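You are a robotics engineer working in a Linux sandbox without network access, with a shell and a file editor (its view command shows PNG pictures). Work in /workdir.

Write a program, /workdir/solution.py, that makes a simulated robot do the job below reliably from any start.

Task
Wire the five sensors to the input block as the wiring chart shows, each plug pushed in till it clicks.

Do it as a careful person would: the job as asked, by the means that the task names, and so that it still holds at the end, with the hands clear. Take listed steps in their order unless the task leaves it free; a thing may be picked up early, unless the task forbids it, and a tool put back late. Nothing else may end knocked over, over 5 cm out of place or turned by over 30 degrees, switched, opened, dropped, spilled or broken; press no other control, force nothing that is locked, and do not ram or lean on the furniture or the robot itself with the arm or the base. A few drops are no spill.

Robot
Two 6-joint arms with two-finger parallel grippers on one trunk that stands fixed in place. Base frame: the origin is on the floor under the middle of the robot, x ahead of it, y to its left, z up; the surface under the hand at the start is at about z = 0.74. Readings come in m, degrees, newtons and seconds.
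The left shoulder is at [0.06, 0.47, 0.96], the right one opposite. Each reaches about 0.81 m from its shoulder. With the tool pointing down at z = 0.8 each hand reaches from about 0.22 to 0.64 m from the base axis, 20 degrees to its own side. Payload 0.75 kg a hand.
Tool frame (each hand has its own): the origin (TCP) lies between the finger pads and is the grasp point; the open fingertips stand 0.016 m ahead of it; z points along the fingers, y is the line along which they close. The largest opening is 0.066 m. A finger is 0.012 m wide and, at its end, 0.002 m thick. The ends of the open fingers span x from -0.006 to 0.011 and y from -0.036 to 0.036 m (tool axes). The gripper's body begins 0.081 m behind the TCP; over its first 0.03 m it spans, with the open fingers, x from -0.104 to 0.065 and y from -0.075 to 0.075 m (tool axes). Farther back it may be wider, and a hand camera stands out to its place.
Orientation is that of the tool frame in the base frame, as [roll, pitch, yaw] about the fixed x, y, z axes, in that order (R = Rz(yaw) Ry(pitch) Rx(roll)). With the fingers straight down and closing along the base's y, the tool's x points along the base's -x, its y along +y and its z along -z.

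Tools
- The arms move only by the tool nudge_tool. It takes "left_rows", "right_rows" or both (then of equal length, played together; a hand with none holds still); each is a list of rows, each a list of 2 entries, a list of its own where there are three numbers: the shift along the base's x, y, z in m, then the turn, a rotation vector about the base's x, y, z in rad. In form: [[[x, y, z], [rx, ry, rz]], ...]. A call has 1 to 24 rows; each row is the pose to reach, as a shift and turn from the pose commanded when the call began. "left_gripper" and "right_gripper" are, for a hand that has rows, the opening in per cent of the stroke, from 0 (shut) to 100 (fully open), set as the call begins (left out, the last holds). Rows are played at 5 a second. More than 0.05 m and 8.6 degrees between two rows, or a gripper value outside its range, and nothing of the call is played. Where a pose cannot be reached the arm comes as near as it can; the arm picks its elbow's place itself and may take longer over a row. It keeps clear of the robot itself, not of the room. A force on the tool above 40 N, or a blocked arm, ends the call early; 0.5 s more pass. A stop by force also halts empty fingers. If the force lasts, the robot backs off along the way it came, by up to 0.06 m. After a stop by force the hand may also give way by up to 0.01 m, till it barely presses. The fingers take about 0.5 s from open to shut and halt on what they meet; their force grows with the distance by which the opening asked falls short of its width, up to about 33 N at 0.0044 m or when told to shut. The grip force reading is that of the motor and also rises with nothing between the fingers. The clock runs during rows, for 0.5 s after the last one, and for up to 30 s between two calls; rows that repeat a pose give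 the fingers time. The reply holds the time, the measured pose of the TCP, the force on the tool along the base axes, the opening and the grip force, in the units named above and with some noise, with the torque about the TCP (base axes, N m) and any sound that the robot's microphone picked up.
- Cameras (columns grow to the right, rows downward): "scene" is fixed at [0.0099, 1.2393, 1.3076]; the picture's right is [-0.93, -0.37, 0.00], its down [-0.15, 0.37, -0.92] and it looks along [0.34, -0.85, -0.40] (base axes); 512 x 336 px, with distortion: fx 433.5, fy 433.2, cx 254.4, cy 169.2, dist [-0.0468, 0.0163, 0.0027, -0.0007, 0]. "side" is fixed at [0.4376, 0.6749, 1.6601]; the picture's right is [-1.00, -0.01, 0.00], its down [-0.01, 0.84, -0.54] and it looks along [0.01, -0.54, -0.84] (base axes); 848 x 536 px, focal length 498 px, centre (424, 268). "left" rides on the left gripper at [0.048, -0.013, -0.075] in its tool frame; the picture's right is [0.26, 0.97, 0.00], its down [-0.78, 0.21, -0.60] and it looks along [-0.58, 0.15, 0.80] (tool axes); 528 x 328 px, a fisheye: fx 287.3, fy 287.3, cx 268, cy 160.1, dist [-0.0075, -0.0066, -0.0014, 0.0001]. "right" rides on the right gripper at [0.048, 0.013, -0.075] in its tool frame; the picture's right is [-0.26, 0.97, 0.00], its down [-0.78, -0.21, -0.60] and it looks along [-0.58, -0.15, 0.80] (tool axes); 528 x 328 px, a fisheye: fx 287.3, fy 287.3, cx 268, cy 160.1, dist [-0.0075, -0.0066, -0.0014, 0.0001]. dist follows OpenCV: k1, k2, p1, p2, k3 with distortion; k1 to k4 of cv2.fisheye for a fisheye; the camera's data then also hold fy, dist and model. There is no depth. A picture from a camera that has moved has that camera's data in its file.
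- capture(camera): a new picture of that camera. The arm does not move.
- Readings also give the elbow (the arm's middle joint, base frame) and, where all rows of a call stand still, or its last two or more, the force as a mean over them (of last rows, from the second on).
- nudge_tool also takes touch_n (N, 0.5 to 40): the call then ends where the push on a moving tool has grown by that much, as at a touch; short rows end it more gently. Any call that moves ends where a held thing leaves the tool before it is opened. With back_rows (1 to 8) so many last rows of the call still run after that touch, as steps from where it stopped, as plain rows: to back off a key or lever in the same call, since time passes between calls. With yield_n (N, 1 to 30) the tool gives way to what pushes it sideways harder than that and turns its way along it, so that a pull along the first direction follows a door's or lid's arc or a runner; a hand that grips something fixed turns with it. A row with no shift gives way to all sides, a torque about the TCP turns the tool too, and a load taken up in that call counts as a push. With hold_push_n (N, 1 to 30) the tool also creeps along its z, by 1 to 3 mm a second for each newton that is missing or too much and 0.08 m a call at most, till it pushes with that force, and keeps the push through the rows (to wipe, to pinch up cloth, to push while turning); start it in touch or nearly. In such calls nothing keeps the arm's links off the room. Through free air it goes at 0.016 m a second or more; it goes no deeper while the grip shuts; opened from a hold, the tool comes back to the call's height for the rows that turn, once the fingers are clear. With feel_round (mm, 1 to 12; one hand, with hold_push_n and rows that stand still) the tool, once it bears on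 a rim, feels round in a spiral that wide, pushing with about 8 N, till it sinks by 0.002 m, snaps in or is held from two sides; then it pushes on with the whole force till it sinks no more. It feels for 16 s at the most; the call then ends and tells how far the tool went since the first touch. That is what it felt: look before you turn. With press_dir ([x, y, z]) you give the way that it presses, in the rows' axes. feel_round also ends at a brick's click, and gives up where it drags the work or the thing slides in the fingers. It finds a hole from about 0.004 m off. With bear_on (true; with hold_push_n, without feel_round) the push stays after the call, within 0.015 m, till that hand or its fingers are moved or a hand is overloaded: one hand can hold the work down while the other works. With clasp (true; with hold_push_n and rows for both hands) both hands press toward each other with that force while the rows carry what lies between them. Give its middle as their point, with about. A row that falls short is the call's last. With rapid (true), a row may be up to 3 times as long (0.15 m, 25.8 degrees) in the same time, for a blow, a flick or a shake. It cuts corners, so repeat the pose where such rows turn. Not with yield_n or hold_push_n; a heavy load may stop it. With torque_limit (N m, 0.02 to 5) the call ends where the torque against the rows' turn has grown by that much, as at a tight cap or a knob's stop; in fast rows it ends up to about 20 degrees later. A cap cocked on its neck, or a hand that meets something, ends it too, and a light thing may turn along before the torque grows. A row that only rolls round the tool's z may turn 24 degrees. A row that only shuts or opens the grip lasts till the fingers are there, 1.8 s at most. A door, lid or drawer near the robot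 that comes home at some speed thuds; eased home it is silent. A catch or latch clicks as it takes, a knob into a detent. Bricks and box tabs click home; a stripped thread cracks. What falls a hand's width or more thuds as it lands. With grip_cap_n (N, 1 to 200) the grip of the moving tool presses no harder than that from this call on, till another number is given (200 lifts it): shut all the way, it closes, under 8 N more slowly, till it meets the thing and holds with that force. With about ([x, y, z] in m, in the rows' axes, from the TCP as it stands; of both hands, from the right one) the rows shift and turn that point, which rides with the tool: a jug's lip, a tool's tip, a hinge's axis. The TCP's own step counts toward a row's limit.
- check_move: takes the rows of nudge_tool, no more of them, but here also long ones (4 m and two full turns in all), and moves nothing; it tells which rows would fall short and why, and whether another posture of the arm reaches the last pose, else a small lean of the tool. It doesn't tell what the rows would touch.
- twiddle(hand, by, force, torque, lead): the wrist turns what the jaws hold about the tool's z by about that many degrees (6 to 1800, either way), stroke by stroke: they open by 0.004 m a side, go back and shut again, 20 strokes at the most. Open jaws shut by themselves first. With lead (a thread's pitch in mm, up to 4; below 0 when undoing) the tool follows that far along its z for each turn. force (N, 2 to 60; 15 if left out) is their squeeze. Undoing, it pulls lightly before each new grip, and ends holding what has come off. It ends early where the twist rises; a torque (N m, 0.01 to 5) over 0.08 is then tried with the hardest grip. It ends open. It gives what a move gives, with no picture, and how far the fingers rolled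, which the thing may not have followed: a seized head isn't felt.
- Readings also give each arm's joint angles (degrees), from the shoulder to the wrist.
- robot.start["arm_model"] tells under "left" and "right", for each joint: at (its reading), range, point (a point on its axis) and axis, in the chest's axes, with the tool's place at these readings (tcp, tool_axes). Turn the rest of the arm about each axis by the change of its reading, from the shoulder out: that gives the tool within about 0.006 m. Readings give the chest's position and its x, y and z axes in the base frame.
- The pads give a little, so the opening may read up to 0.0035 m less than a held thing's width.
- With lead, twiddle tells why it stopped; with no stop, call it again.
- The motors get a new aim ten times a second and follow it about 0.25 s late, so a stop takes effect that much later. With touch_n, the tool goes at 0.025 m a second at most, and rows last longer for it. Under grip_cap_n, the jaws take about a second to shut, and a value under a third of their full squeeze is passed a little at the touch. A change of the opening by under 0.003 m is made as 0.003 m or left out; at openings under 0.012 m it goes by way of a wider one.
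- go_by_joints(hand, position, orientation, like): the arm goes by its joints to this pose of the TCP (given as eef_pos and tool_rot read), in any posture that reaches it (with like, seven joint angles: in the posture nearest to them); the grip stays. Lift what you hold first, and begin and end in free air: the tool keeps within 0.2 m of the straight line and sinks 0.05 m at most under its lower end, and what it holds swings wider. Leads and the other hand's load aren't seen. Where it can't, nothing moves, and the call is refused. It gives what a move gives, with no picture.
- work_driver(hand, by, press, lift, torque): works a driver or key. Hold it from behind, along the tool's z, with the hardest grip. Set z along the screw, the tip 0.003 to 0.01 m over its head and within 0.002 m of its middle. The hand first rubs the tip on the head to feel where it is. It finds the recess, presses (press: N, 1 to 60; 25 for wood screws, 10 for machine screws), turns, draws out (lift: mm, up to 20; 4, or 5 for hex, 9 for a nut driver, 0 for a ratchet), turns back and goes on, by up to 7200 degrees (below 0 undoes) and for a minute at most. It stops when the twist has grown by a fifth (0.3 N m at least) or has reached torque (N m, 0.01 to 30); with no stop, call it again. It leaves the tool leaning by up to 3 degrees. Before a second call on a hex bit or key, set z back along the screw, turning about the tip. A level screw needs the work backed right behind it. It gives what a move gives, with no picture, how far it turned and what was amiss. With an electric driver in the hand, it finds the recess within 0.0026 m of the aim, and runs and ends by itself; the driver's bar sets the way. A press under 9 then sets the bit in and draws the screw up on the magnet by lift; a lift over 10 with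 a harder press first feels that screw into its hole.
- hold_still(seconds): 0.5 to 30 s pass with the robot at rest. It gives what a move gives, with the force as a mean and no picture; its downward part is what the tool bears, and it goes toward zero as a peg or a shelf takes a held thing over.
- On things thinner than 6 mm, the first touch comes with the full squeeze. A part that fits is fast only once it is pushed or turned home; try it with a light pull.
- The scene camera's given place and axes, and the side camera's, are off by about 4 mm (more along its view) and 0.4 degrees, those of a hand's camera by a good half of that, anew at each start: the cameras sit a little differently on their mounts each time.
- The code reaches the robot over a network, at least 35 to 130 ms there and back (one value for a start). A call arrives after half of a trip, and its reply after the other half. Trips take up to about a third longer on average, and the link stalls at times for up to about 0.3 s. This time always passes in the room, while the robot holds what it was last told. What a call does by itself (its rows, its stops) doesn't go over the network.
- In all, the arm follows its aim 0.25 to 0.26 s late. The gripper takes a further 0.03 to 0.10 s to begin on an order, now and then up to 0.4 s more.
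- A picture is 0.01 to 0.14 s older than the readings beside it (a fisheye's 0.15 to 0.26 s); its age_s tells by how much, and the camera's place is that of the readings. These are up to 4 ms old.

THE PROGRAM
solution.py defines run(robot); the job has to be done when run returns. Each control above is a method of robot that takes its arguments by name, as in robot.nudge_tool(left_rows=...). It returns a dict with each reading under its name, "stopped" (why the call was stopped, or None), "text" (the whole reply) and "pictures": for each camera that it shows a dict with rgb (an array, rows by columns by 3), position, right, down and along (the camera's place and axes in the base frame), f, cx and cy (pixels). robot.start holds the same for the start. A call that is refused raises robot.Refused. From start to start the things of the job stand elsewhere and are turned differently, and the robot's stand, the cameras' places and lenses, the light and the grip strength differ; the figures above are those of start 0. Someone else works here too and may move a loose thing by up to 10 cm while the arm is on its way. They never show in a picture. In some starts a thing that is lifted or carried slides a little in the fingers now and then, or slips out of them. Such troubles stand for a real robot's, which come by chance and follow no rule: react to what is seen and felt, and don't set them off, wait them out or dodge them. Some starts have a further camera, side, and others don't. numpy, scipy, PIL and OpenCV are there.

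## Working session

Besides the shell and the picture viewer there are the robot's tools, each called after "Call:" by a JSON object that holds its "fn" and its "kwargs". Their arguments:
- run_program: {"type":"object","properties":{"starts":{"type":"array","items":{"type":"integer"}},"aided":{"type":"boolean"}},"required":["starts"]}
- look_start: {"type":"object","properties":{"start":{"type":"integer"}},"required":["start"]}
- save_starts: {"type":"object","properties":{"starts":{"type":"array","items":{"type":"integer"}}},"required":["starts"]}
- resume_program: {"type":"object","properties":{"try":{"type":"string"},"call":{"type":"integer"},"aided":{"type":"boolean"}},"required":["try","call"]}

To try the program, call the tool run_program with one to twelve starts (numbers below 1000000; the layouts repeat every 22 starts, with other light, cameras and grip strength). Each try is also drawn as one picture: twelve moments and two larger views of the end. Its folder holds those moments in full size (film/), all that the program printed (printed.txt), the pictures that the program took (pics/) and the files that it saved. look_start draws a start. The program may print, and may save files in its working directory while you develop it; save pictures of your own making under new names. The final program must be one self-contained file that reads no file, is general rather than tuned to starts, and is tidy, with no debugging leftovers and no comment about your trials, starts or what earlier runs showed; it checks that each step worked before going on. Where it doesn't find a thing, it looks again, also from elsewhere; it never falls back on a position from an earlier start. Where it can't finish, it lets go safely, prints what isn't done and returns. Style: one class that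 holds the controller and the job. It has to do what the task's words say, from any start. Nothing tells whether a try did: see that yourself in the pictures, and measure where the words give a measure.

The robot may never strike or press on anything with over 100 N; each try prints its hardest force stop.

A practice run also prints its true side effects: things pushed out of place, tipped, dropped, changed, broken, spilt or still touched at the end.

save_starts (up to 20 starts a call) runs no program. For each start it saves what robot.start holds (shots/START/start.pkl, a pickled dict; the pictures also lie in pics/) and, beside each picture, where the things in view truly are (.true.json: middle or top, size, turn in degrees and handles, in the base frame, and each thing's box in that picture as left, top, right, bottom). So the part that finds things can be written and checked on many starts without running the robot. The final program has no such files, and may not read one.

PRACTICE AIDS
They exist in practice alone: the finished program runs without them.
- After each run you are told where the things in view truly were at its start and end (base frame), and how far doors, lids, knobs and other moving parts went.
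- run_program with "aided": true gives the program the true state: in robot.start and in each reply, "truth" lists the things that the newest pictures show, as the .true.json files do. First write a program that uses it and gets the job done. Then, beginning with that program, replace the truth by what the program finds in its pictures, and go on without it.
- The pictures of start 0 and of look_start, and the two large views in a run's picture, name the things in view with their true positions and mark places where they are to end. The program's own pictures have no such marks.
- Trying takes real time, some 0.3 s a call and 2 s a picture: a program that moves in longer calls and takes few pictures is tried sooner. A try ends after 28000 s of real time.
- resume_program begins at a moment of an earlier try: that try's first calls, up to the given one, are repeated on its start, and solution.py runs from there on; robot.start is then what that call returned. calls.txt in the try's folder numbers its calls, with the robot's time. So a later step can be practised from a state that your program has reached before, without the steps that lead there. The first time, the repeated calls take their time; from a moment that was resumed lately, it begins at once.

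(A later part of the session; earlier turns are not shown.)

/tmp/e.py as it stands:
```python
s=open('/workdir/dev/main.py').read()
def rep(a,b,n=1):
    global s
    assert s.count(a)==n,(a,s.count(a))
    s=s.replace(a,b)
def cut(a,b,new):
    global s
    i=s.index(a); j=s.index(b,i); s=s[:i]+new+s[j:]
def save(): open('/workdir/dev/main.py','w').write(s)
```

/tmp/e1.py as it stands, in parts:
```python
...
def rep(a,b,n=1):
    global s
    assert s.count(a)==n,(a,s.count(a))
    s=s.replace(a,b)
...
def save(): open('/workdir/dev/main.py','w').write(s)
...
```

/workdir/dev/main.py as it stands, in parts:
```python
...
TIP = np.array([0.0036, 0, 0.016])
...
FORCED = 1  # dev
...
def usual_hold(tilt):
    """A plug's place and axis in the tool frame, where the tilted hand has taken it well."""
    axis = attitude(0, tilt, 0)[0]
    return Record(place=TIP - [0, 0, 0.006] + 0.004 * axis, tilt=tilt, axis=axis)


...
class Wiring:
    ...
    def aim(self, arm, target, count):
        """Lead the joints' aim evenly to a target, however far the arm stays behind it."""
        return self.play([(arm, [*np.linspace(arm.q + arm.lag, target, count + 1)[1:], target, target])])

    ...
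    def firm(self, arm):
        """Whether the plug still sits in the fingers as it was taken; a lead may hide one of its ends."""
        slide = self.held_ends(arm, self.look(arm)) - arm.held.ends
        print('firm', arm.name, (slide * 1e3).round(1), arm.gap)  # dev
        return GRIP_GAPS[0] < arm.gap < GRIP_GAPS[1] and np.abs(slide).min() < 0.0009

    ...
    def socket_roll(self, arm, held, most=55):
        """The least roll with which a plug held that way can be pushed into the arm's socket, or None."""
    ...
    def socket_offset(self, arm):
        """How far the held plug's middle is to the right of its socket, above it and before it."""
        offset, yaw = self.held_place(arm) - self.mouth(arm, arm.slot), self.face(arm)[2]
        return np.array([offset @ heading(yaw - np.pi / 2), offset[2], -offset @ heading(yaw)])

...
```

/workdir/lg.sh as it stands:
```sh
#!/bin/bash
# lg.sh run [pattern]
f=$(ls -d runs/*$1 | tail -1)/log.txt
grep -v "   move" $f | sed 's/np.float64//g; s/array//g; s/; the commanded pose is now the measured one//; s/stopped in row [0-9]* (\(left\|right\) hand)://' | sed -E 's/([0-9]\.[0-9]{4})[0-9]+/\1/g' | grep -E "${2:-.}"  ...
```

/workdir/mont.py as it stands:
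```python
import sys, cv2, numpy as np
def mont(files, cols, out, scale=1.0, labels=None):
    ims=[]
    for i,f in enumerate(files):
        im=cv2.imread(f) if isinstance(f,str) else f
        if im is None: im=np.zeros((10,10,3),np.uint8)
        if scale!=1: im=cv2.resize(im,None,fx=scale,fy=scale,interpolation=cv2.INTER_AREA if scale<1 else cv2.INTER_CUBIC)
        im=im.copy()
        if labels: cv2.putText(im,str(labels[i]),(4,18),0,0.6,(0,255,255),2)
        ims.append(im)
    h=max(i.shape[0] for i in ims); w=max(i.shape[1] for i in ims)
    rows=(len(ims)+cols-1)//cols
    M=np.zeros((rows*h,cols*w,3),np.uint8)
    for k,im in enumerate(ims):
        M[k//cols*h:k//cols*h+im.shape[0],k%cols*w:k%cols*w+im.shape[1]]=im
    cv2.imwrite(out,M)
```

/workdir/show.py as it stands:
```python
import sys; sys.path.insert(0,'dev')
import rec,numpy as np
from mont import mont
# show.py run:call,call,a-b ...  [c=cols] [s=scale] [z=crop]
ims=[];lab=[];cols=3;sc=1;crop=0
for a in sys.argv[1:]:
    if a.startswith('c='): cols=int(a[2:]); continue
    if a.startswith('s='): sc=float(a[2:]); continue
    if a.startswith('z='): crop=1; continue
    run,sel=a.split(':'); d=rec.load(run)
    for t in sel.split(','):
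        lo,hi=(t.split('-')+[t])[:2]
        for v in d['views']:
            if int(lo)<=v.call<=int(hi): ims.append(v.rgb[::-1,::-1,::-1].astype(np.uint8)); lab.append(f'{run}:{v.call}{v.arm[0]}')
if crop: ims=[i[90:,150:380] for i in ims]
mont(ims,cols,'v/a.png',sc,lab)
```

Call:
{"fn": "run_program", "kwargs": {"starts": [314,306,309,303]}}

```text
start 314: the program ran to its end; ended at 749 s after 526 calls; force stops 0; side effects: none; picture: runs/034_start314/film.png
truly, at the start (base frame, m): sensor lead middle [0.31, 0.066, 0.743]; sensor plug middle [0.309, 0.4, 0.747], turned 0.0 degrees; sensor plug middle [0.311, -0.269, 0.747], turned -179.0 degrees; sensor lead middle [0.368, 0.121, 0.743]; sensor plug middle [0.372, 0.455, 0.747], turned 180.0 degrees; sensor plug middle [0.365, -0.214, 0.747], turned 180.0 degrees; sensor lead middle [0.415, 0.014, 0.743]; sensor plug middle [0.403, 0.348, 0.747], turned -174.0 degrees; sensor plug middle [0.425, -0.321, 0.747], turned -178.0 degrees; sensor lead middle [0.464, 0.156, 0.743]; sensor plug middle [0.46, 0.49, 0.746], turned 0.0 degrees; sensor plug middle [0.47, -0.179, 0.746], turned -173.0 degrees; sensor lead middle [0.467, 0.004, 0.744]; sensor plug middle [0.45, 0.336, 0.746], turned 0.0 degrees; sensor plug middle [0.498, -0.329, 0.746], turned -177.0 degrees; wiring chart middle [0.665, 0.094, 0.873], turned -92.0 degrees
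truly, at the end (base frame, m): sensor lead middle [0.384, -0.01, 0.766]; sensor plug middle [0.499, 0.243, 0.789], turned -73.0 degrees; sensor plug middle [0.5, -0.26, 0.79], turned -110.0 degrees; sensor lead middle [0.35, 0.051, 0.758]; sensor plug middle [0.499, 0.191, 0.789], turned -86.0 degrees; sensor plug middle [0.5, -0.134, 0.789], turned -95.0 degrees; sensor lead middle [0.4, 0.086, 0.758]; sensor plug middle [0.5, 0.347, 0.79], turned 90.0 degrees; sensor plug middle [0.5, -0.176, 0.789], turned -99.0 degrees; sensor lead middle [0.389, 0.149, 0.756]; sensor plug middle [0.5, 0.399, 0.79], turned -87.0 degrees; sensor plug middle [0.499, -0.092, 0.789], turned 173.0 degrees; sensor lead middle [0.358, 0.113, 0.758]; sensor plug middle [0.5, 0.295, 0.79], turned -89.0 degrees; sensor plug middle [0.499, -0.051, 0.79], turned -90.0 degrees; wiring chart middle [0.665, 0.094, 0.873], turned -92.0 degrees

start 306: the program ran to its end; ended at 341 s after 230 calls; force stops 0; side effects: none; picture: runs/034_start306/film.png
truly, at the start (base frame, m): sensor lead middle [0.489, 0.019, 0.743]; sensor plug middle [0.532, 0.347, 0.746], turned -9.0 degrees; sensor plug middle [0.432, -0.3, 0.747], turned -173.0 degrees; sensor lead middle [0.378, 0.05, 0.743]; sensor plug middle [0.387, 0.385, 0.747], turned 179.0 degrees; sensor plug middle [0.373, -0.285, 0.747], turned -179.0 degrees; sensor lead middle [0.409, 0.123, 0.744]; sensor plug middle [0.415, 0.456, 0.746], turned 177.0 degrees; sensor plug middle [0.484, -0.189, 0.747], turned 33.0 degrees; sensor lead middle [0.468, 0.183, 0.743]; sensor plug middle [0.458, 0.518, 0.747], turned 2.0 degrees; sensor plug middle [0.492, -0.15, 0.747], turned -171.0 degrees; sensor lead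 middle [0.519, 0.09, 0.744]; sensor plug middle [0.498, 0.402, 0.746], turned 161.0 degrees; sensor plug middle [0.529, -0.232, 0.746], turned 1.0 degrees
truly, at the end (base frame, m): sensor lead middle [0.431, 0.142, 0.757]; sensor plug middle [0.55, 0.345, 0.789], turned -86.0 degrees; sensor plug middle [0.55, 0.0, 0.79], turned -89.0 degrees; sensor lead middle [0.377, 0.05, 0.743]; sensor plug middle [0.387, 0.385, 0.747], turned -1.0 degrees; sensor plug middle [0.373, -0.285, 0.747], turned 180.0 degrees; sensor lead middle [0.412, 0.126, 0.744]; sensor plug middle [0.41, 0.458, 0.746], turned -6.0 degrees; sensor plug middle [0.479, -0.199, 0.747], turned -160.0 degrees; sensor lead middle [0.466, 0.181, 0.743]; sensor plug middle [0.455, 0.515, 0.747], turned -7.0 degrees; sensor plug middle [0.49, -0.153, 0.747], turned -176.0 degrees; sensor lead middle [0.445, 0.183, 0.758]; sensor plug middle [0.55, 0.449, 0.79], turned -89.0 degrees; sensor plug middle [0.543, -0.046, 0.783], turned -119.0 degrees
[215] TROUBLE a plug slipped out of the right hand
[228] stray right [ 0.55  -0.035  0.793] None
Traceback (most recent call last):
  File "/workdir/dev/main.py", line 1394, in work
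    self.wire(sensor, inputs[sensor])
    ~~~~~~~~~^^^^^^^^^^^^^^^^^^^^^^^^
  File "/workdir/dev/main.py", line 1361, in wire
    self.take_other_end(*empty)
    ~~~~~~~~~~~~~~~~~~~^^^^^^^^
  File "/workdir/dev/main.py", line 1077, in take_other_end
    raise LookupError(f'a plug for the {arm.device} was not found')
LookupError: a plug for the block was not found
[228] Stopped: a plug for the block was not found.
[230] Not wired: BEAM.
[230] Not wired: GUARD.
[230] Not wired: DISC.
[230] Not wired: SPEED.

start 309: the program ran to its end; ended at 694 s after 431 calls; force stops 0; side effects: none; picture: runs/034_start309/film.png
truly, at the start (base frame, m): sensor lead middle [0.251, 0.132, 0.743]; sensor plug middle [0.236, 0.467, 0.747], turned 2.0 degrees; sensor plug middle [0.266, -0.202, 0.747], turned -176.0 degrees; sensor lead middle [0.252, 0.195, 0.744]; sensor plug middle [0.281, 0.519, 0.746], turned -171.0 degrees; sensor plug middle [0.302, -0.108, 0.751], turned 32.0 degrees; sensor lead middle [0.294, 0.119, 0.745]; sensor plug middle [0.28, 0.444, 0.747], turned 8.0 degrees; sensor plug middle [0.323, -0.206, 0.746], turned 179.0 degrees; sensor lead middle [0.444, 0.195, 0.743]; sensor plug middle [0.439, 0.529, 0.747], turned 1.0 degrees; sensor plug middle [0.448, -0.14, 0.747], turned -179.0 degrees; sensor lead middle [0.334, 0.046, 0.743]; sensor plug middle [0.398, 0.372, 0.747], turned 169.0 degrees; sensor plug middle [0.272, -0.28, 0.747], turned -8.0 degrees; wiring chart middle [0.658, 0.099, 0.873], turned -88.0 degrees
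truly, at the end (base frame, m): sensor lead middle [0.249, 0.132, 0.743]; sensor plug middle [0.236, 0.467, 0.747], turned 2.0 degrees; sensor plug middle [0.266, -0.203, 0.747], turned 2.0 degrees; sensor lead middle [0.25, 0.195, 0.744]; sensor plug middle [0.282, 0.52, 0.746], turned -170.0 degrees; sensor plug middle [0.302, -0.108, 0.751], turned 35.0 degrees; sensor lead middle [0.27, 0.119, 0.748]; sensor plug middle [0.283, 0.45, 0.747], turned -1.0 degrees; sensor plug middle [0.322, -0.206, 0.747], turned -156.0 degrees; sensor lead middle [0.298, 0.147, 0.75]; sensor plug middle [0.449, 0.345, 0.789], turned 87.0 degrees; sensor plug middle [0.403, -0.027, 0.747], turned 118.0 degrees; sensor lead middle [0.334, 0.046, 0.743]; sensor plug middle [0.398, 0.373, 0.747], turned 168.0 degrees; sensor plug middle [0.271, -0.281, 0.747], turned -8.0 degrees
[115] TROUBLE a plug slipped out of the right hand
[120] stray right [ 0.442 -0.002  0.789] [ 0.429 -0.17   0.747]
[149] TROUBLE a plug slipped out of the right hand
[156] stray right [0.434 0.007 0.79 ] [ 0.43  -0.008  0.747]
[186] TROUBLE a plug slipped out of the right hand
[193] stray right [0.432 0.007 0.793] [ 0.43  -0.003  0.747]
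[222] TROUBLE a plug slipped out of the right hand
[229] stray right [0.434 0.005 0.79 ] [ 0.429 -0.013  0.747]
[258] TROUBLE a plug slipped out of the right hand
[265] stray right [0.433 0.006 0.79 ] [ 0.429 -0.021  0.747]
[294] TROUBLE a plug slipped out of the right hand
[301] stray right [0.432 0.002 0.788] [ 0.432 -0.005  0.747]
[311] MISSED right 0.0061
[320] stray right [0.432 0.002 0.788] [ 0.433 -0.005  0.747]
[330] MISSED right 0.0061
[339] stray right [0.432 0.002 0.788] [ 0.433 -0.006  0.747]
[350] MISSED right 0.0061
[359] stray right [0.432 0.002 0.788] [ 0.432 -0.006  0.747]
[369] MISSED right 0.0058
[378] stray right [0.432 0.002 0.788] [ 0.43  -0.008  0.747]
[407] TROUBLE a plug slipped out of the right hand
[414] stray right [0.439 0.002 0.79 ] [ 0.43  -0.007  0.747]
Traceback (most recent call last):
  File "/workdir/dev/main.py", line 1394, in work
    self.wire(sensor, inputs[sensor])
    ~~~~~~~~~^^^^^^^^^^^^^^^^^^^^^^^^
  File "/workdir/dev/main.py", line 1372, in wire
    raise RuntimeError(trouble)
RuntimeError: a plug slipped out of the right hand
[425] Stopped: a plug slipped out of the right hand.
[431] Not wired: BEAM.
[431] Not wired: GUARD.
[431] Not wired: AIR.
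[431] Not wired: DISC.
[431] Not wired: SPEED.

start 303: the program ran to its end; ended at 747 s after 518 calls; force stops 0; side effects: none; picture: runs/034_start303/film.png
truly, at the start (base frame, m): sensor lead middle [0.248, 0.044, 0.743]; sensor plug middle [0.246, 0.379, 0.747], turned 0.0 degrees; sensor plug middle [0.249, -0.291, 0.747], turned -179.0 degrees; sensor lead middle [0.282, 0.121, 0.743]; sensor plug middle [0.289, 0.456, 0.747], turned 179.0 degrees; sensor plug middle [0.275, -0.214, 0.747], turned 179.0 degrees; sensor lead middle [0.337, -0.005, 0.743]; sensor plug middle [0.343, 0.33, 0.747], turned -178.0 degrees; sensor plug middle [0.331, -0.34, 0.747], turned 179.0 degrees; sensor lead middle [0.409, 0.153, 0.743]; sensor plug middle [0.436, 0.48, 0.746], turned -7.0 degrees; sensor plug middle [0.364, -0.168, 0.747], turned 159.0 degrees; sensor lead middle [0.401, 0.026, 0.745]; sensor plug middle [0.403, 0.356, 0.746], turned -8.0 degrees; sensor plug middle [0.369, -0.303, 0.746], turned 174.0 degrees
truly, at the end (base frame, m): sensor lead middle [0.336, -0.001, 0.761]; sensor plug middle [0.45, 0.243, 0.79], turned -88.0 degrees; sensor plug middle [0.45, -0.26, 0.79], turned -91.0 degrees; sensor lead middle [0.345, 0.085, 0.762]; sensor plug middle [0.449, 0.347, 0.79], turned 89.0 degrees; sensor plug middle [0.45, -0.175, 0.789], turned -119.0 degrees; sensor lead middle [0.308, 0.027, 0.757]; sensor plug middle [0.45, 0.191, 0.79], turned -88.0 degrees; sensor plug middle [0.45, -0.134, 0.79], turned -91.0 degrees; sensor lead middle [0.359, 0.173, 0.757]; sensor plug middle [0.449, 0.295, 0.791], turned -95.0 degrees; sensor plug middle [0.449, -0.049, 0.789], turned -97.0 degrees; sensor lead middle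 [0.342, 0.142, 0.757]; sensor plug middle [0.45, 0.399, 0.79], turned -88.0 degrees; sensor plug middle [0.449, -0.092, 0.789], turned -94.0 degrees
[349] LAY DOWN right [ 0.283 -0.325  0.765]
[360] stray right [ 0.28  -0.329  0.747] [ 0.279 -0.333  0.747]
```

```bash
cd /workdir; for s in 314 303 306 309; do echo "== $s"; ./lg.sh 034_start$s "stands|try|shut|LIFT|SNAG|firm.*[1-9]\.[0-9]" 130 | sed -E 's/push (left|right) [0-9] shut +//' | awk '{printf "%s ", $0; if ($2 ~ /try|LIFT|SNAG/) print ""}' | sed -E 's/\[[ 0-9.-]+\] \[[ 0-9.-]+\] (click|rim|stuck)/\1/; s/  */ /g' | cut -c1-200 | head -16; echo; done
```

```text
== 314
[86] stands left [0.3 0.3] [0.26 0.16] [92] [-19.8 -0.4 0.4] [-0.1 -0.2 0. ] [-8. 3. 1.] 0.0119 [98] retry left click 0.016 14 
[107] stands right [-1. -1.7] [0.25 0.15] [113] [-22.4 -1. -1.6] [ 0.5 -0.1 -0.5] [-10. -8. 2.] 0.0119 [122] retry right click 0.0113 23 
[174] stands left [-0.5 -0.6] [0.24 0.15] [180] [-19.4 -1. 1.5] [-0.4 0.1 -0.1] [-7. 1. 3.] 0.0126 [189] retry left click 0.0127 23 
[198] stands right [1. 0.1] [0.24 0.15] [204] [-18.5 -0.9 -0.1] [ 0.1 -0. -0.1] [-4. -3. 1.] 0.0126 [212] retry right click 0.0104 20 
[280] try left rim 0.0261 14 
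[281] stands left [-1.2 4.7] [0.08 0.01] [291] stands left [-2.3 -2.5] [0.24 0.16] [297] [-19.1 0.1 0.7] [-0.2 0.1 0.2] [-7. 3. 2.] 0.0119 [305] retry left click 0.014 20 
[314] stands right [-0. -0.7] [0.26 0.15] [320] [-19.7 -1.1 -0.4] [ 0.1 -0.2 -0.3] [-4. -2. 1.] 0.0121 [329] retry right click 0.0136 23 
[362] LIFT left 
[394] stands left [-2.6 -2.7] [0.21 0.16] [400] [-19.7 -0.2 0.5] [0.2 0.1 0.1] [-7. 2. 3.] 0.0126 [407] retry left click 0.0121 17 
[416] stands right [-0.2 -0.7] [0.24 0.16] [422] [-20.4 -1.2 -0.5] [ 0.3 -0.1 -0.1] [-8. -5. 2.] 0.0126 [430] retry right click 0.0139 20 
[474] stands left [-0.8 -0.6] [0.27 0.15] [480] [-20.4 0.2 -0.5] [-0.1 -0.1 -0.2] [-1. -0. 4.] 0.0124 [486] retry left click 0.0157 14 
[495] stands right [-0.2 -1.1] [0.26 0.16] [501] [-20.5 -0.7 -0.5] [-0.2 -0.2 0. ] [-6. -4. 2.] 0.0126 [508] retry right click 0.0138 17 

== 303
[92] stands left [-1.2 -1.3] [0.26 0.15] [98] [-20.5 0.2 -0.1] [-0.1 -0. 0.2] [-6. 4. 3.] 0.0119 [105] retry left click 0.0149 17 
[114] stands right [1.9 2.1] [0.21 0.15] [120] [-19.9 0.1 -0.3] [ 0.3 -0.2 -0.3] [-4. -4. 2.] 0.0119 [126] retry right click 0.015 14 
[177] stands left [-2.5 -2.9] [0.22 0.15] [183] [-20.4 0.4 0.3] [ 0.2 -0.4 -0.1] [-7. 2. 1.] 0.0119 [193] retry left click 0.0131 26 
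[202] stands right [-0.4 -0.6] [0.24 0.17] [208] [-17.7 -0. 0.1] [ 0. -0.1 -0.1] [1. 2. 3.] 0.0119 [214] retry right click 0.0121 14 
[238] LIFT left 
[270] stands left [-0.2 -0.3] [0.21 0.16] [276] [-20.2 0.6 -0.5] [-0.1 -0.1 0.2] [-4. 4. 2.] 0.0119 [284] retry left click 0.0153 20 
[293] stands right [1.4 1.1] [0.21 0.17] [299] [-19.5 -0.3 0.4] [-0. -0. -0.2] [-4. -4. 2.] 0.0119 [305] retry right click 0.0153 14 
[349] firm right [-2. -1.2] 0.0124 [387] stands left [1.1 1.2] [0.19 0.14] [393] [-20.6 -0.3 -0.3] [ 0.1 -0.2 0. ] [-6. 2. 3.] 0.0119 [398] retry left click 0.0176 10 
[407] stands right [1.8 1.4] [0.25 0.17] [413] [-20.2 -0.4 0.9] [ 0.2 -0.2 -0. ] [-5. -4. 2.] 0.0124 [418] retry right click 0.0175 10 
[462] stands left [-1.5 -1.6] [0.21 0.15] [468] [-20.7 0. 0.4] [-0.1 -0.1 0.2] [-8. 5. 2.] 0.0119 [476] retry left click 0.0142 20 
[485] stands right [ 0.2 -0.7] [0.26 0.17] [491] [-20.6 0.8 0.2] [-0.3 -0.3 0.1] [-5. -3. 4.] 0.0119 [500] retry right click 0.0072 23 

== 306
[90] stands left [-2.5 -2.7] [0.24 0.16] [96] [-20.3 -0.4 0.6] [-0.2 0.1 0.2] [-8. 2. 2.] 0.0122 [104] retry left click 0.0132 20 
[113] stands right [-0.7 -1.1] [0.19 0.13] [119] [-18.1 -1.5 -0.6] [ 0.1 -0. 0.1] [4. 3. 3.] 0.0117 [126] retry right click 0.0126 17 
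[172] LIFT left 
[188] stands left [0.8 0.7] [0.24 0.17] [194] [-20. -1.4 0.1] [-0.2 -0.2 -0.3] [-8. 0. 1.] 0.0117 [200] retry left click 0.0157 14 
[209] stands right [-3.2 -3.5] [0.2 0.12] 

== 309
[88] stands left [-0.4 -0.6] [0.17 0.14] [94] [-19.7 -0.1 0.1] [-0.1 -0.2 -0.1] [-6. 1. 4.] 0.0126 [100] retry left click 0.0153 14 
[109] stands right [-2.8 -3.6] [0.17 0.14] [143] stands right [-2.4 -2.9] [0.2 0.08] [180] stands right [-4.3 -4.9] [0.19 0.12] [216] stands right [-2. -2.5] [0.23 0.12] [252] stands right [-1.5 -2.1]
```

```bash
cd /workdir; ./lg.sh 034_start309 "push right" 130 | sed -n 1,12p;  ./lg.sh 034_start306 "push right 1" 130; ./lg.sh 034_start303 "push right 5" 130 | tail -13;  python3 show.py 034_start309:109,143,180 034_start306:209,113,188 034_start314:281,291,394 c=5 s=1.5 z=1
```

```text
[103] push right 0 0.033   [-33.9   1.2   2.7] [-0.2  0.   0.1] [ -9. -13.   1.]
[104] push right 0 0.0305   [-31.6   2.1   2.2] [0.  0.  0.1] [ -9. -13.   1.]
[105] push right 0 0.028   [-29.2  -0.3   1.5] [-0.  -0.   0.1] [ -9. -12.   1.]
[106] push right 0 0   [-24.8   0.6   0.1] [ 0.1 -0.1 -0. ] [-12. -14.   2.] [0. 0. 0.] [ 3.  2. -1.]
[107] push right 0 5   [-22.7   0.1  -0.1] [ 0.3 -0.  -0.1] [-17. -15.   2.] [5. 0. 0.] [ 8.  2. -1.]
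[108] push right 0 10   [-20.6  -0.1  -1.5] [ 0.2  0.1 -0.3] [-5.  7.  5.] [10.  0.  0.] [ -4. -20.  -4.]
[112] push right 0 0.025   [-13.7 -14.5  -0.6] [-1.6 -0.2 -1.1] [ -9. -12.   2.]
[113] push right 0 0.0225   [-11.3 -11.1  -0.2] [-1.4  0.2 -0.7] [ -9. -12.   2.]
[114] push right 0 0.02   [-11.9  -8.4  -0.8] [-1.  -0.3 -0.5] [ -8. -12.   1.]
[137] push right 0 0.033   [-33.2   0.3  -1.4] [ 0.2 -0.1 -0. ] [ -6. -10.   1.]
[138] push right 0 0.0305   [-32.5   0.5  -0.4] [-0.1 -0.1  0.1] [-3. -5.  1.]
[139] push right 0 0.028   [-27.7   0.4  -0.4] [-0.1  0.1  0.1] [ -6. -10.   1.]
[203] push right 1 0.033   [-34.1  -0.5  -0.2] [0.2 0.1 0.2] [-8. -8.  1.]
[204] push right 1 0.0305   [-31.6  -0.8  -0.2] [-0.1 -0.1  0.1] [-11. -10.   1.]
[205] push right 1 0.028   [-29.2  -0.8  -0.8] [-0.2 -0.1  0.2] [-11. -11.   1.]
[206] push right 1 0   [-24.6  -1.2  -1.8] [-0.1 -0.4 -0.3] [-13. -12.   1.] [0. 0. 0.] [2. 2. 1.]
[207] push right 1 5   [-22.7  -1.   -1.6] [ 0.4 -0.1 -0.2] [-16. -11.   0.] [5. 0. 0.] [5. 0. 1.]
[208] push right 1 10   [-21.7  -0.7  -1.6] [ 0.6  0.2 -0.2] [-10.  -0.   1.] [10.  0.  0.] [ -2. -10.   1.]
[212] push right 1 0.025   [-16.6  -7.9   6.6] [-0.8  0.7  0.2] [-12. -11.   2.]
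[213] push right 1 0.0225   [-16.7  -5.5   4.5] [-0.7  0.1  0.2] [-8. -8.  1.]
[214] push right 1 0.02   [-16.2  -4.9   2.7] [-0.6  0.1  0.2] [-11. -11.   0.]
[484] push right 5 10   [-20.1  -0.3  -0.1] [ 0.  0. -0.] [-15.  -4.  -0.] [10. -0.  0.] [10.  1.  2.]
[488] push right 5 0.025   [-24.8  -1.3  -0.2] [ 0.  -0.2 -0. ] [-6. -3.  2.]
[489] push right 5 0.0225   [-23.4  -0.2   0.4] [-0.1 -0.  -0.1] [-4. -4.  1.]
[490] push right 5 0.02   [-20.6   1.2   0.5] [ 0.  -0.1 -0.1] [-6. -4.  2.]
[491] push right 5 shut   [-20.6   0.8   0.2] [-0.3 -0.3  0.1] [-5. -3.  4.] 0.0119
[492] push right 5 0   [-20.5   0.7   0.1] [-0.3 -0.3  0. ] [-9. -5.  4.] [0. 0. 0.] [ 3.  3. -2.]
[493] push right 5 5   [-20.4   0.4   0. ] [-0.3 -0.4 -0.2] [-15.  -6.   4.] [ 5. -0.  0.] [ 9.  3. -2.]
[494] push right 5 10   [-19.6  -0.2  -0.1] [-0.2 -0.4 -0.1] [-14.  -2.   5.] [10. -0.  0.] [ 9. -0. -3.]
[495] push right 5 14   [-19.3  -0.6  -0.1] [-0.1 -0.3 -0.2] [-20.  -4.   2.] [14. -0.  0.] [14.  2.  0.]
[496] push right 5 17   [-17.5  -0.8  -0.1] [ 0.2  0.  -0.1] [-21.  -3.   1.] [17. -0.  0.] [15.  0.  1.]
[497] push right 5 20   [-13.1  -1.1   1.6] [ 0.5  0.5 -0.2] [-27.  -5.   1.] [20. -0.  0.] [21.  3.  2.]
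[498] push right 5 23  snap [-6.5 -1.2  2.9] [0.4 1.  0.1] [-28.  -2.   2.] [23. -0.  0.] [22. -0.  0.]
[499] push right 5 12   [-6.9 -0.7  3. ] [0.2 1.  0.1] [-15.  -1.   5.] [12. -0.  0.] [ 9. -1. -3.]
```

View /workdir/v/a.png

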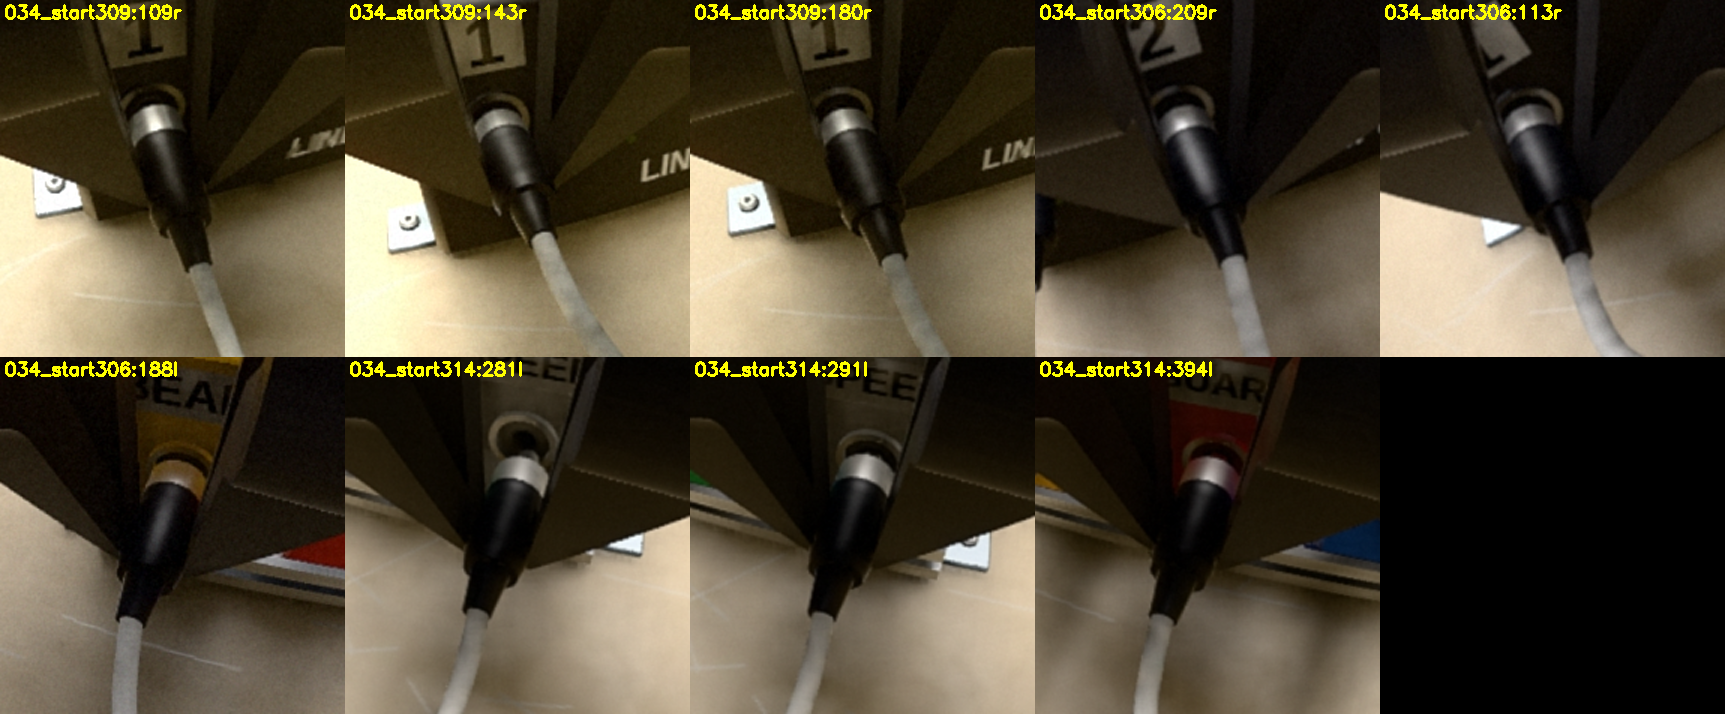

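```bash
cd /workdir; cat /tmp/e.py - > /tmp/e1.py <<'EOF'
rep('''if FORCED and not anew and force >= 10 and entering: return 'stuck'  # dev''','''if FORCED and not anew and force >= 10 and entering and self.socket_offset(arm)[2] < 0.0205: self.aim(arm, arm.q, 2); return 'stuck'  # dev''')
rep('''                hold = usual_hold(arm.held.tilt)
                if self.socket_roll(arm, hold) is not None:
                    arm.held.place, arm.held.roll = hold.place, self.socket_roll(arm, hold)
''','''                arm.held.place = TIP - [0, 0, 0.005] + 0.025 * arm.held.axis
''')
save()
EOF
python3 /tmp/e1.py
```

```text
(no output)
```

Call:
{"fn": "run_program", "kwargs": {"starts": [309,303,306]}}

```text
start 309: the program ran to its end; ended at 725 s after 415 calls; force stops 8, the hardest at 44 N; side effects: none; picture: runs/035_start309/film.png
truly, at the start (base frame, m): sensor lead middle [0.251, 0.132, 0.743]; sensor plug middle [0.236, 0.467, 0.747], turned 2.0 degrees; sensor plug middle [0.266, -0.202, 0.747], turned -176.0 degrees; sensor lead middle [0.252, 0.195, 0.744]; sensor plug middle [0.281, 0.519, 0.746], turned -171.0 degrees; sensor plug middle [0.302, -0.108, 0.751], turned 32.0 degrees; sensor lead middle [0.294, 0.119, 0.745]; sensor plug middle [0.28, 0.444, 0.747], turned 8.0 degrees; sensor plug middle [0.323, -0.206, 0.746], turned 179.0 degrees; sensor lead middle [0.444, 0.195, 0.743]; sensor plug middle [0.439, 0.529, 0.747], turned 1.0 degrees; sensor plug middle [0.448, -0.14, 0.747], turned -179.0 degrees; sensor lead middle [0.334, 0.046, 0.743]; sensor plug middle [0.398, 0.372, 0.747], turned 169.0 degrees; sensor plug middle [0.272, -0.28, 0.747], turned -8.0 degrees; wiring chart middle [0.658, 0.099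, 0.873], turned -88.0 degrees
truly, at the end (base frame, m): sensor lead middle [0.25, 0.132, 0.743]; sensor plug middle [0.236, 0.467, 0.747], turned 2.0 degrees; sensor plug middle [0.266, -0.203, 0.747], turned 2.0 degrees; sensor lead middle [0.25, 0.195, 0.744]; sensor plug middle [0.277, 0.519, 0.746], turned 11.0 degrees; sensor plug middle [0.293, -0.114, 0.751], turned -148.0 degrees; sensor lead middle [0.277, 0.118, 0.746]; sensor plug middle [0.282, 0.449, 0.747], turned -2.0 degrees; sensor plug middle [0.325, -0.209, 0.746], turned -166.0 degrees; sensor lead middle [0.311, 0.152, 0.757]; sensor plug middle [0.45, 0.345, 0.79], turned 88.0 degrees; sensor plug middle [0.447, 0.0, 0.789], turned -113.0 degrees; sensor lead middle [0.333, 0.047, 0.743]; sensor plug middle [0.398, 0.373, 0.747], turned 167.0 degrees; sensor plug middle [0.271, -0.281, 0.747], turned -8.0 degrees
[118] TROUBLE a plug slipped out of the right hand
[125] stray right [0.434 0.006 0.793] [0.433 0.007 0.747]
[135] MISSED right 0.0034
[144] stray right [0.434 0.006 0.793] [0.432 0.003 0.747]
[154] MISSED right 0.0037
[163] stray right [0.434 0.006 0.793] [ 0.432 -0.005  0.747]
[173] MISSED right 0.0051
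[182] stray right [0.434 0.006 0.793] [ 0.433 -0.005  0.747]
[192] MISSED right 0.0054
[201] stray right [0.434 0.006 0.793] [ 0.433 -0.005  0.747]
[211] MISSED right 0.0054
[220] stray right [0.434 0.006 0.793] [ 0.433 -0.006  0.747]
[230] MISSED right 0.0054
[239] stray right [0.434 0.006 0.793] [ 0.434 -0.008  0.747]
[249] MISSED right 0.0058
[259] stray right [0.434 0.006 0.793] [ 0.435 -0.009  0.747]
[269] MISSED right 0.0058
[278] stray right [0.434 0.006 0.793] [ 0.432 -0.018  0.747]
[376] TROUBLE a plug slipped out of the right hand
[389] stray right [0.433 0.008 0.794] [0.424 0.008 0.747]
[399] MISSED right 0.0248
[413] stray right [0.433 0.008 0.794] None
Traceback (most recent call last):
  File "/workdir/dev/main.py", line 1392, in work
    self.wire(sensor, inputs[sensor])
    ~~~~~~~~~^^^^^^^^^^^^^^^^^^^^^^^^
  File "/workdir/dev/main.py", line 1359, in wire
    self.take_other_end(*empty)
    ~~~~~~~~~~~~~~~~~~~^^^^^^^^
  File "/workdir/dev/main.py", line 1077, in take_other_end
    raise LookupError(f'a plug for the {arm.device} was not found')
LookupError: a plug for the block was not found
[413] Stopped: a plug for the block was not found.
[415] Not wired: BEAM.
[415] Not wired: GUARD.
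[415] Not wired: AIR.
[415] Not wired: DISC.
[415] Not wired: SPEED.

start 303: the program ran to its end; ended at 951 s after 600 calls; force stops 0; side effects: none; picture: runs/035_start303/film.png
truly, at the start (base frame, m): sensor lead middle [0.248, 0.044, 0.743]; sensor plug middle [0.246, 0.379, 0.747], turned 0.0 degrees; sensor plug middle [0.249, -0.291, 0.747], turned -179.0 degrees; sensor lead middle [0.282, 0.121, 0.743]; sensor plug middle [0.289, 0.456, 0.747], turned 179.0 degrees; sensor plug middle [0.275, -0.214, 0.747], turned 179.0 degrees; sensor lead middle [0.337, -0.005, 0.743]; sensor plug middle [0.343, 0.33, 0.747], turned -178.0 degrees; sensor plug middle [0.331, -0.34, 0.747], turned 179.0 degrees; sensor lead middle [0.409, 0.153, 0.743]; sensor plug middle [0.436, 0.48, 0.746], turned -7.0 degrees; sensor plug middle [0.364, -0.168, 0.747], turned 159.0 degrees; sensor lead middle [0.401, 0.026, 0.745]; sensor plug middle [0.403, 0.356, 0.746], turned -8.0 degrees; sensor plug middle [0.369, -0.303, 0.746], turned 174.0 degrees
truly, at the end (base frame, m): sensor lead middle [0.248, 0.044, 0.743]; sensor plug middle [0.246, 0.379, 0.747], turned 0.0 degrees; sensor plug middle [0.249, -0.291, 0.747], turned -179.0 degrees; sensor lead middle [0.281, 0.121, 0.743]; sensor plug middle [0.289, 0.456, 0.747], turned 179.0 degrees; sensor plug middle [0.275, -0.214, 0.747], turned 179.0 degrees; sensor lead middle [0.315, -0.002, 0.743]; sensor plug middle [0.334, 0.328, 0.746], turned -20.0 degrees; sensor plug middle [0.329, -0.336, 0.746], turned 179.0 degrees; sensor lead middle [0.361, 0.177, 0.757]; sensor plug middle [0.45, 0.295, 0.79], turned -91.0 degrees; sensor plug middle [0.449, -0.048, 0.789], turned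 -99.0 degrees; sensor lead middle [0.341, 0.142, 0.758]; sensor plug middle [0.45, 0.399, 0.79], turned -88.0 degrees; sensor plug middle [0.444, -0.091, 0.789], turned -97.0 degrees
[212] TROUBLE a plug slipped out of the right hand
[225] stray right [ 0.435 -0.096  0.793] [ 0.431 -0.099  0.747]
[233] MISSED right 0.0034
[248] stray right [ 0.435 -0.096  0.793] [ 0.432 -0.098  0.747]
[256] MISSED right 0.0034
[271] stray right [ 0.435 -0.096  0.793] [ 0.429 -0.097  0.747]
[279] MISSED right 0.0034
[294] stray right [ 0.435 -0.096  0.793] [ 0.429 -0.097  0.747]
[302] MISSED right 0.0034
[317] stray right [ 0.435 -0.096  0.793] [ 0.429 -0.097  0.747]
[325] MISSED right 0.0038
[340] stray right [ 0.435 -0.096  0.793] [ 0.43  -0.098  0.747]
[348] MISSED right 0.0032
[363] stray right [ 0.435 -0.096  0.793] [ 0.429 -0.097  0.747]
[371] MISSED right 0.0038
[386] stray right [ 0.435 -0.096  0.793] [ 0.43  -0.096  0.747]
[394] MISSED right 0.0034
[409] stray right [ 0.435 -0.096  0.793] [ 0.429 -0.096  0.747]
[417] MISSED right 0.0038
[432] stray right [ 0.435 -0.096  0.793] [ 0.429 -0.096  0.747]
[440] MISSED right 0.0032
[455] stray right [ 0.435 -0.096  0.793] [ 0.43  -0.096  0.747]
[463] MISSED right 0.0038
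[478] stray right [ 0.435 -0.096  0.793] [ 0.431 -0.098  0.747]
[486] MISSED right 0.0034
[495] stray right [ 0.435 -0.096  0.793] [ 0.43  -0.097  0.747]
[503] MISSED right 0.0034
[518] stray right [ 0.435 -0.096  0.793] [ 0.429 -0.096  0.747]
[526] MISSED right 0.0038
[541] stray right [ 0.435 -0.096  0.793] [ 0.431 -0.098  0.747]
[549] MISSED right 0.0032
[564] stray right [ 0.435 -0.096  0.793] [ 0.43  -0.097  0.747]
[572] MISSED right 0.0032
[587] stray right [ 0.435 -0.096  0.793] [ 0.432 -0.097  0.747]
[595] MISSED right 0.0038
Traceback (most recent call last):
  File "/workdir/dev/main.py", line 1392, in work
    self.wire(sensor, inputs[sensor])
    ~~~~~~~~~^^^^^^^^^^^^^^^^^^^^^^^^
  File "/workdir/dev/main.py", line 1370, in wire
    raise RuntimeError(trouble)
RuntimeError: a plug slipped out of the right hand
[597] Stopped: a plug slipped out of the right hand.
[600] Not wired: BEAM.
[600] Not wired: GUARD.
[600] Not wired: DISC.
[600] Not wired: SPEED.

start 306: the program ran to its end; ended at 204 s after 138 calls; force stops 0; side effects: none; picture: runs/035_start306/film.png
truly, at the start (base frame, m): sensor lead middle [0.489, 0.019, 0.743]; sensor plug middle [0.532, 0.347, 0.746], turned -9.0 degrees; sensor plug middle [0.432, -0.3, 0.747], turned -173.0 degrees; sensor lead middle [0.378, 0.05, 0.743]; sensor plug middle [0.387, 0.385, 0.747], turned 179.0 degrees; sensor plug middle [0.373, -0.285, 0.747], turned -179.0 degrees; sensor lead middle [0.409, 0.123, 0.744]; sensor plug middle [0.415, 0.456, 0.746], turned 177.0 degrees; sensor plug middle [0.484, -0.189, 0.747], turned 33.0 degrees; sensor lead middle [0.468, 0.183, 0.743]; sensor plug middle [0.458, 0.518, 0.747], turned 2.0 degrees; sensor plug middle [0.492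, -0.15, 0.747], turned -171.0 degrees; sensor lead middle [0.519, 0.09, 0.744]; sensor plug middle [0.498, 0.402, 0.746], turned 161.0 degrees; sensor plug middle [0.529, -0.232, 0.746], turned 1.0 degrees
truly, at the end (base frame, m): sensor lead middle [0.46, 0.122, 0.757]; sensor plug middle [0.549, 0.345, 0.789], turned -64.0 degrees; sensor plug middle [0.545, 0.001, 0.789], turned -96.0 degrees; sensor lead middle [0.378, 0.05, 0.743]; sensor plug middle [0.387, 0.385, 0.747], turned 179.0 degrees; sensor plug middle [0.373, -0.285, 0.747], turned -179.0 degrees; sensor lead middle [0.423, 0.125, 0.744]; sensor plug middle [0.415, 0.456, 0.746], turned 177.0 degrees; sensor plug middle [0.484, -0.201, 0.746], turned 9.0 degrees; sensor lead middle [0.469, 0.183, 0.743]; sensor plug middle [0.458, 0.518, 0.747], turned 2.0 degrees; sensor plug middle [0.493, -0.15, 0.747], turned 1.0 degrees; sensor lead middle [0.47, 0.099, 0.745]; sensor plug middle [0.482, 0.412, 0.747], turned -35.0 degrees; sensor plug middle [0.524, -0.226, 0.746], turned -179.0 degrees
[123] TROUBLE a plug slipped out of the right hand
[136] stray right [0.55  0.009 0.796] None
Traceback (most recent call last):
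  File "/workdir/dev/main.py", line 1392, in work
    self.wire(sensor, inputs[sensor])
    ~~~~~~~~~^^^^^^^^^^^^^^^^^^^^^^^^
  File "/workdir/dev/main.py", line 1359, in wire
    self.take_other_end(*empty)
    ~~~~~~~~~~~~~~~~~~~^^^^^^^^
  File "/workdir/dev/main.py", line 1077, in take_other_end
    raise LookupError(f'a plug for the {arm.device} was not found')
LookupError: a plug for the block was not found
[136] Stopped: a plug for the block was not found.
[138] Not wired: BEAM.
[138] Not wired: GUARD.
[138] Not wired: AIR.
[138] Not wired: DISC.
[138] Not wired: SPEED.
```

```bash
cd /workdir; cat > rg.sh <<'EOF'
for s in "$@"; do echo "== $s"; ./lg.sh $s "stands|try|shut|LIFT|SNAG|firm.*[1-9]\.[0-9]" 130 | sed -E 's/push (left|right) [0-9] shut +//' | awk '{printf "%s ", $0; if ($2 ~ /try|LIFT|SNAG/) print ""}' | sed -E 's/\[[ 0-9.-]+\] \[[ 0-9.-]+\] (click|rim|stuck)/\1/; s/  */ /g' | cut -c1-200 | head -16; echo; done
EOF
chmod +x rg.sh; ./rg.sh 035_start309 035_start303 035_start306
```

```text
== 035_start309
[89] stands left [-0.4 -0.2] [0.19 0.15] [95] [-20.5 -0.2 0.5] [-0. -0.1 0.2] [-6. 2. 1.] 0.0071 [101] retry left click 0.0151 14 
[112] stands right [-1.1 -1.1] [0.15 0.14] [303] stands right [0.8 1. ] [0.17 0.09] [309] [-19.8 -0.9 -1.5] [ 0.1 -0.1 0. ] [-2. -4. -1.] 0.0068 [325] retry right stuck 0.0178 38 
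[326] stands right [-4.7 5. ] [0.01 0.07] [332] [-20.9 1.4 3.5] [0.1 0.1 0.3] [-5. -6. 1.] 0.0071 [347] retry right stuck 0.0161 20 
[348] stands right [-2.4 -0.3] [0.03 0.07] [354] [-19.9 0.4 1.8] [-0. -0.1 0. ] [ -7. -10. 2.] 0.0068 [369] retry right stuck 0.0152 38 
[370] stands right [-4. 1.] [0.04 0.07] 

== 035_start303
[94] stands left [0.6 0.6] [0.22 0.16] [100] [-20. 0.4 -0. ] [-0. -0. 0.] [-7. 3. 3.] 0.0067 [106] retry left click 0.0161 14 
[116] stands right [0.1 0.4] [0.24 0.16] [122] [-21.5 0. -0.9] [-0.1 -0.3 -0.2] [-6. -7. 1.] 0.0067 [128] retry right click 0.017 14 
[181] stands left [-1.2 -1.2] [0.19 0.15] [187] [-20.7 0.9 -0.5] [ 0.2 -0.1 0.1] [-2. 1. 1.] 0.0068 [196] retry left click 0.0129 23 
[206] stands right [-1.2 -1.4] [0.25 0.16] 

== 035_start306
[93] stands left [1.9 2. ] [0.23 0.16] [99] [-19.9 -1.9 2. ] [-0.1 0.2 0. ] [-7. 2. 1.] 0.0069 [106] retry left click 0.0174 17 
[117] stands right [-0.9 -1. ] [0.21 0.12] 
```

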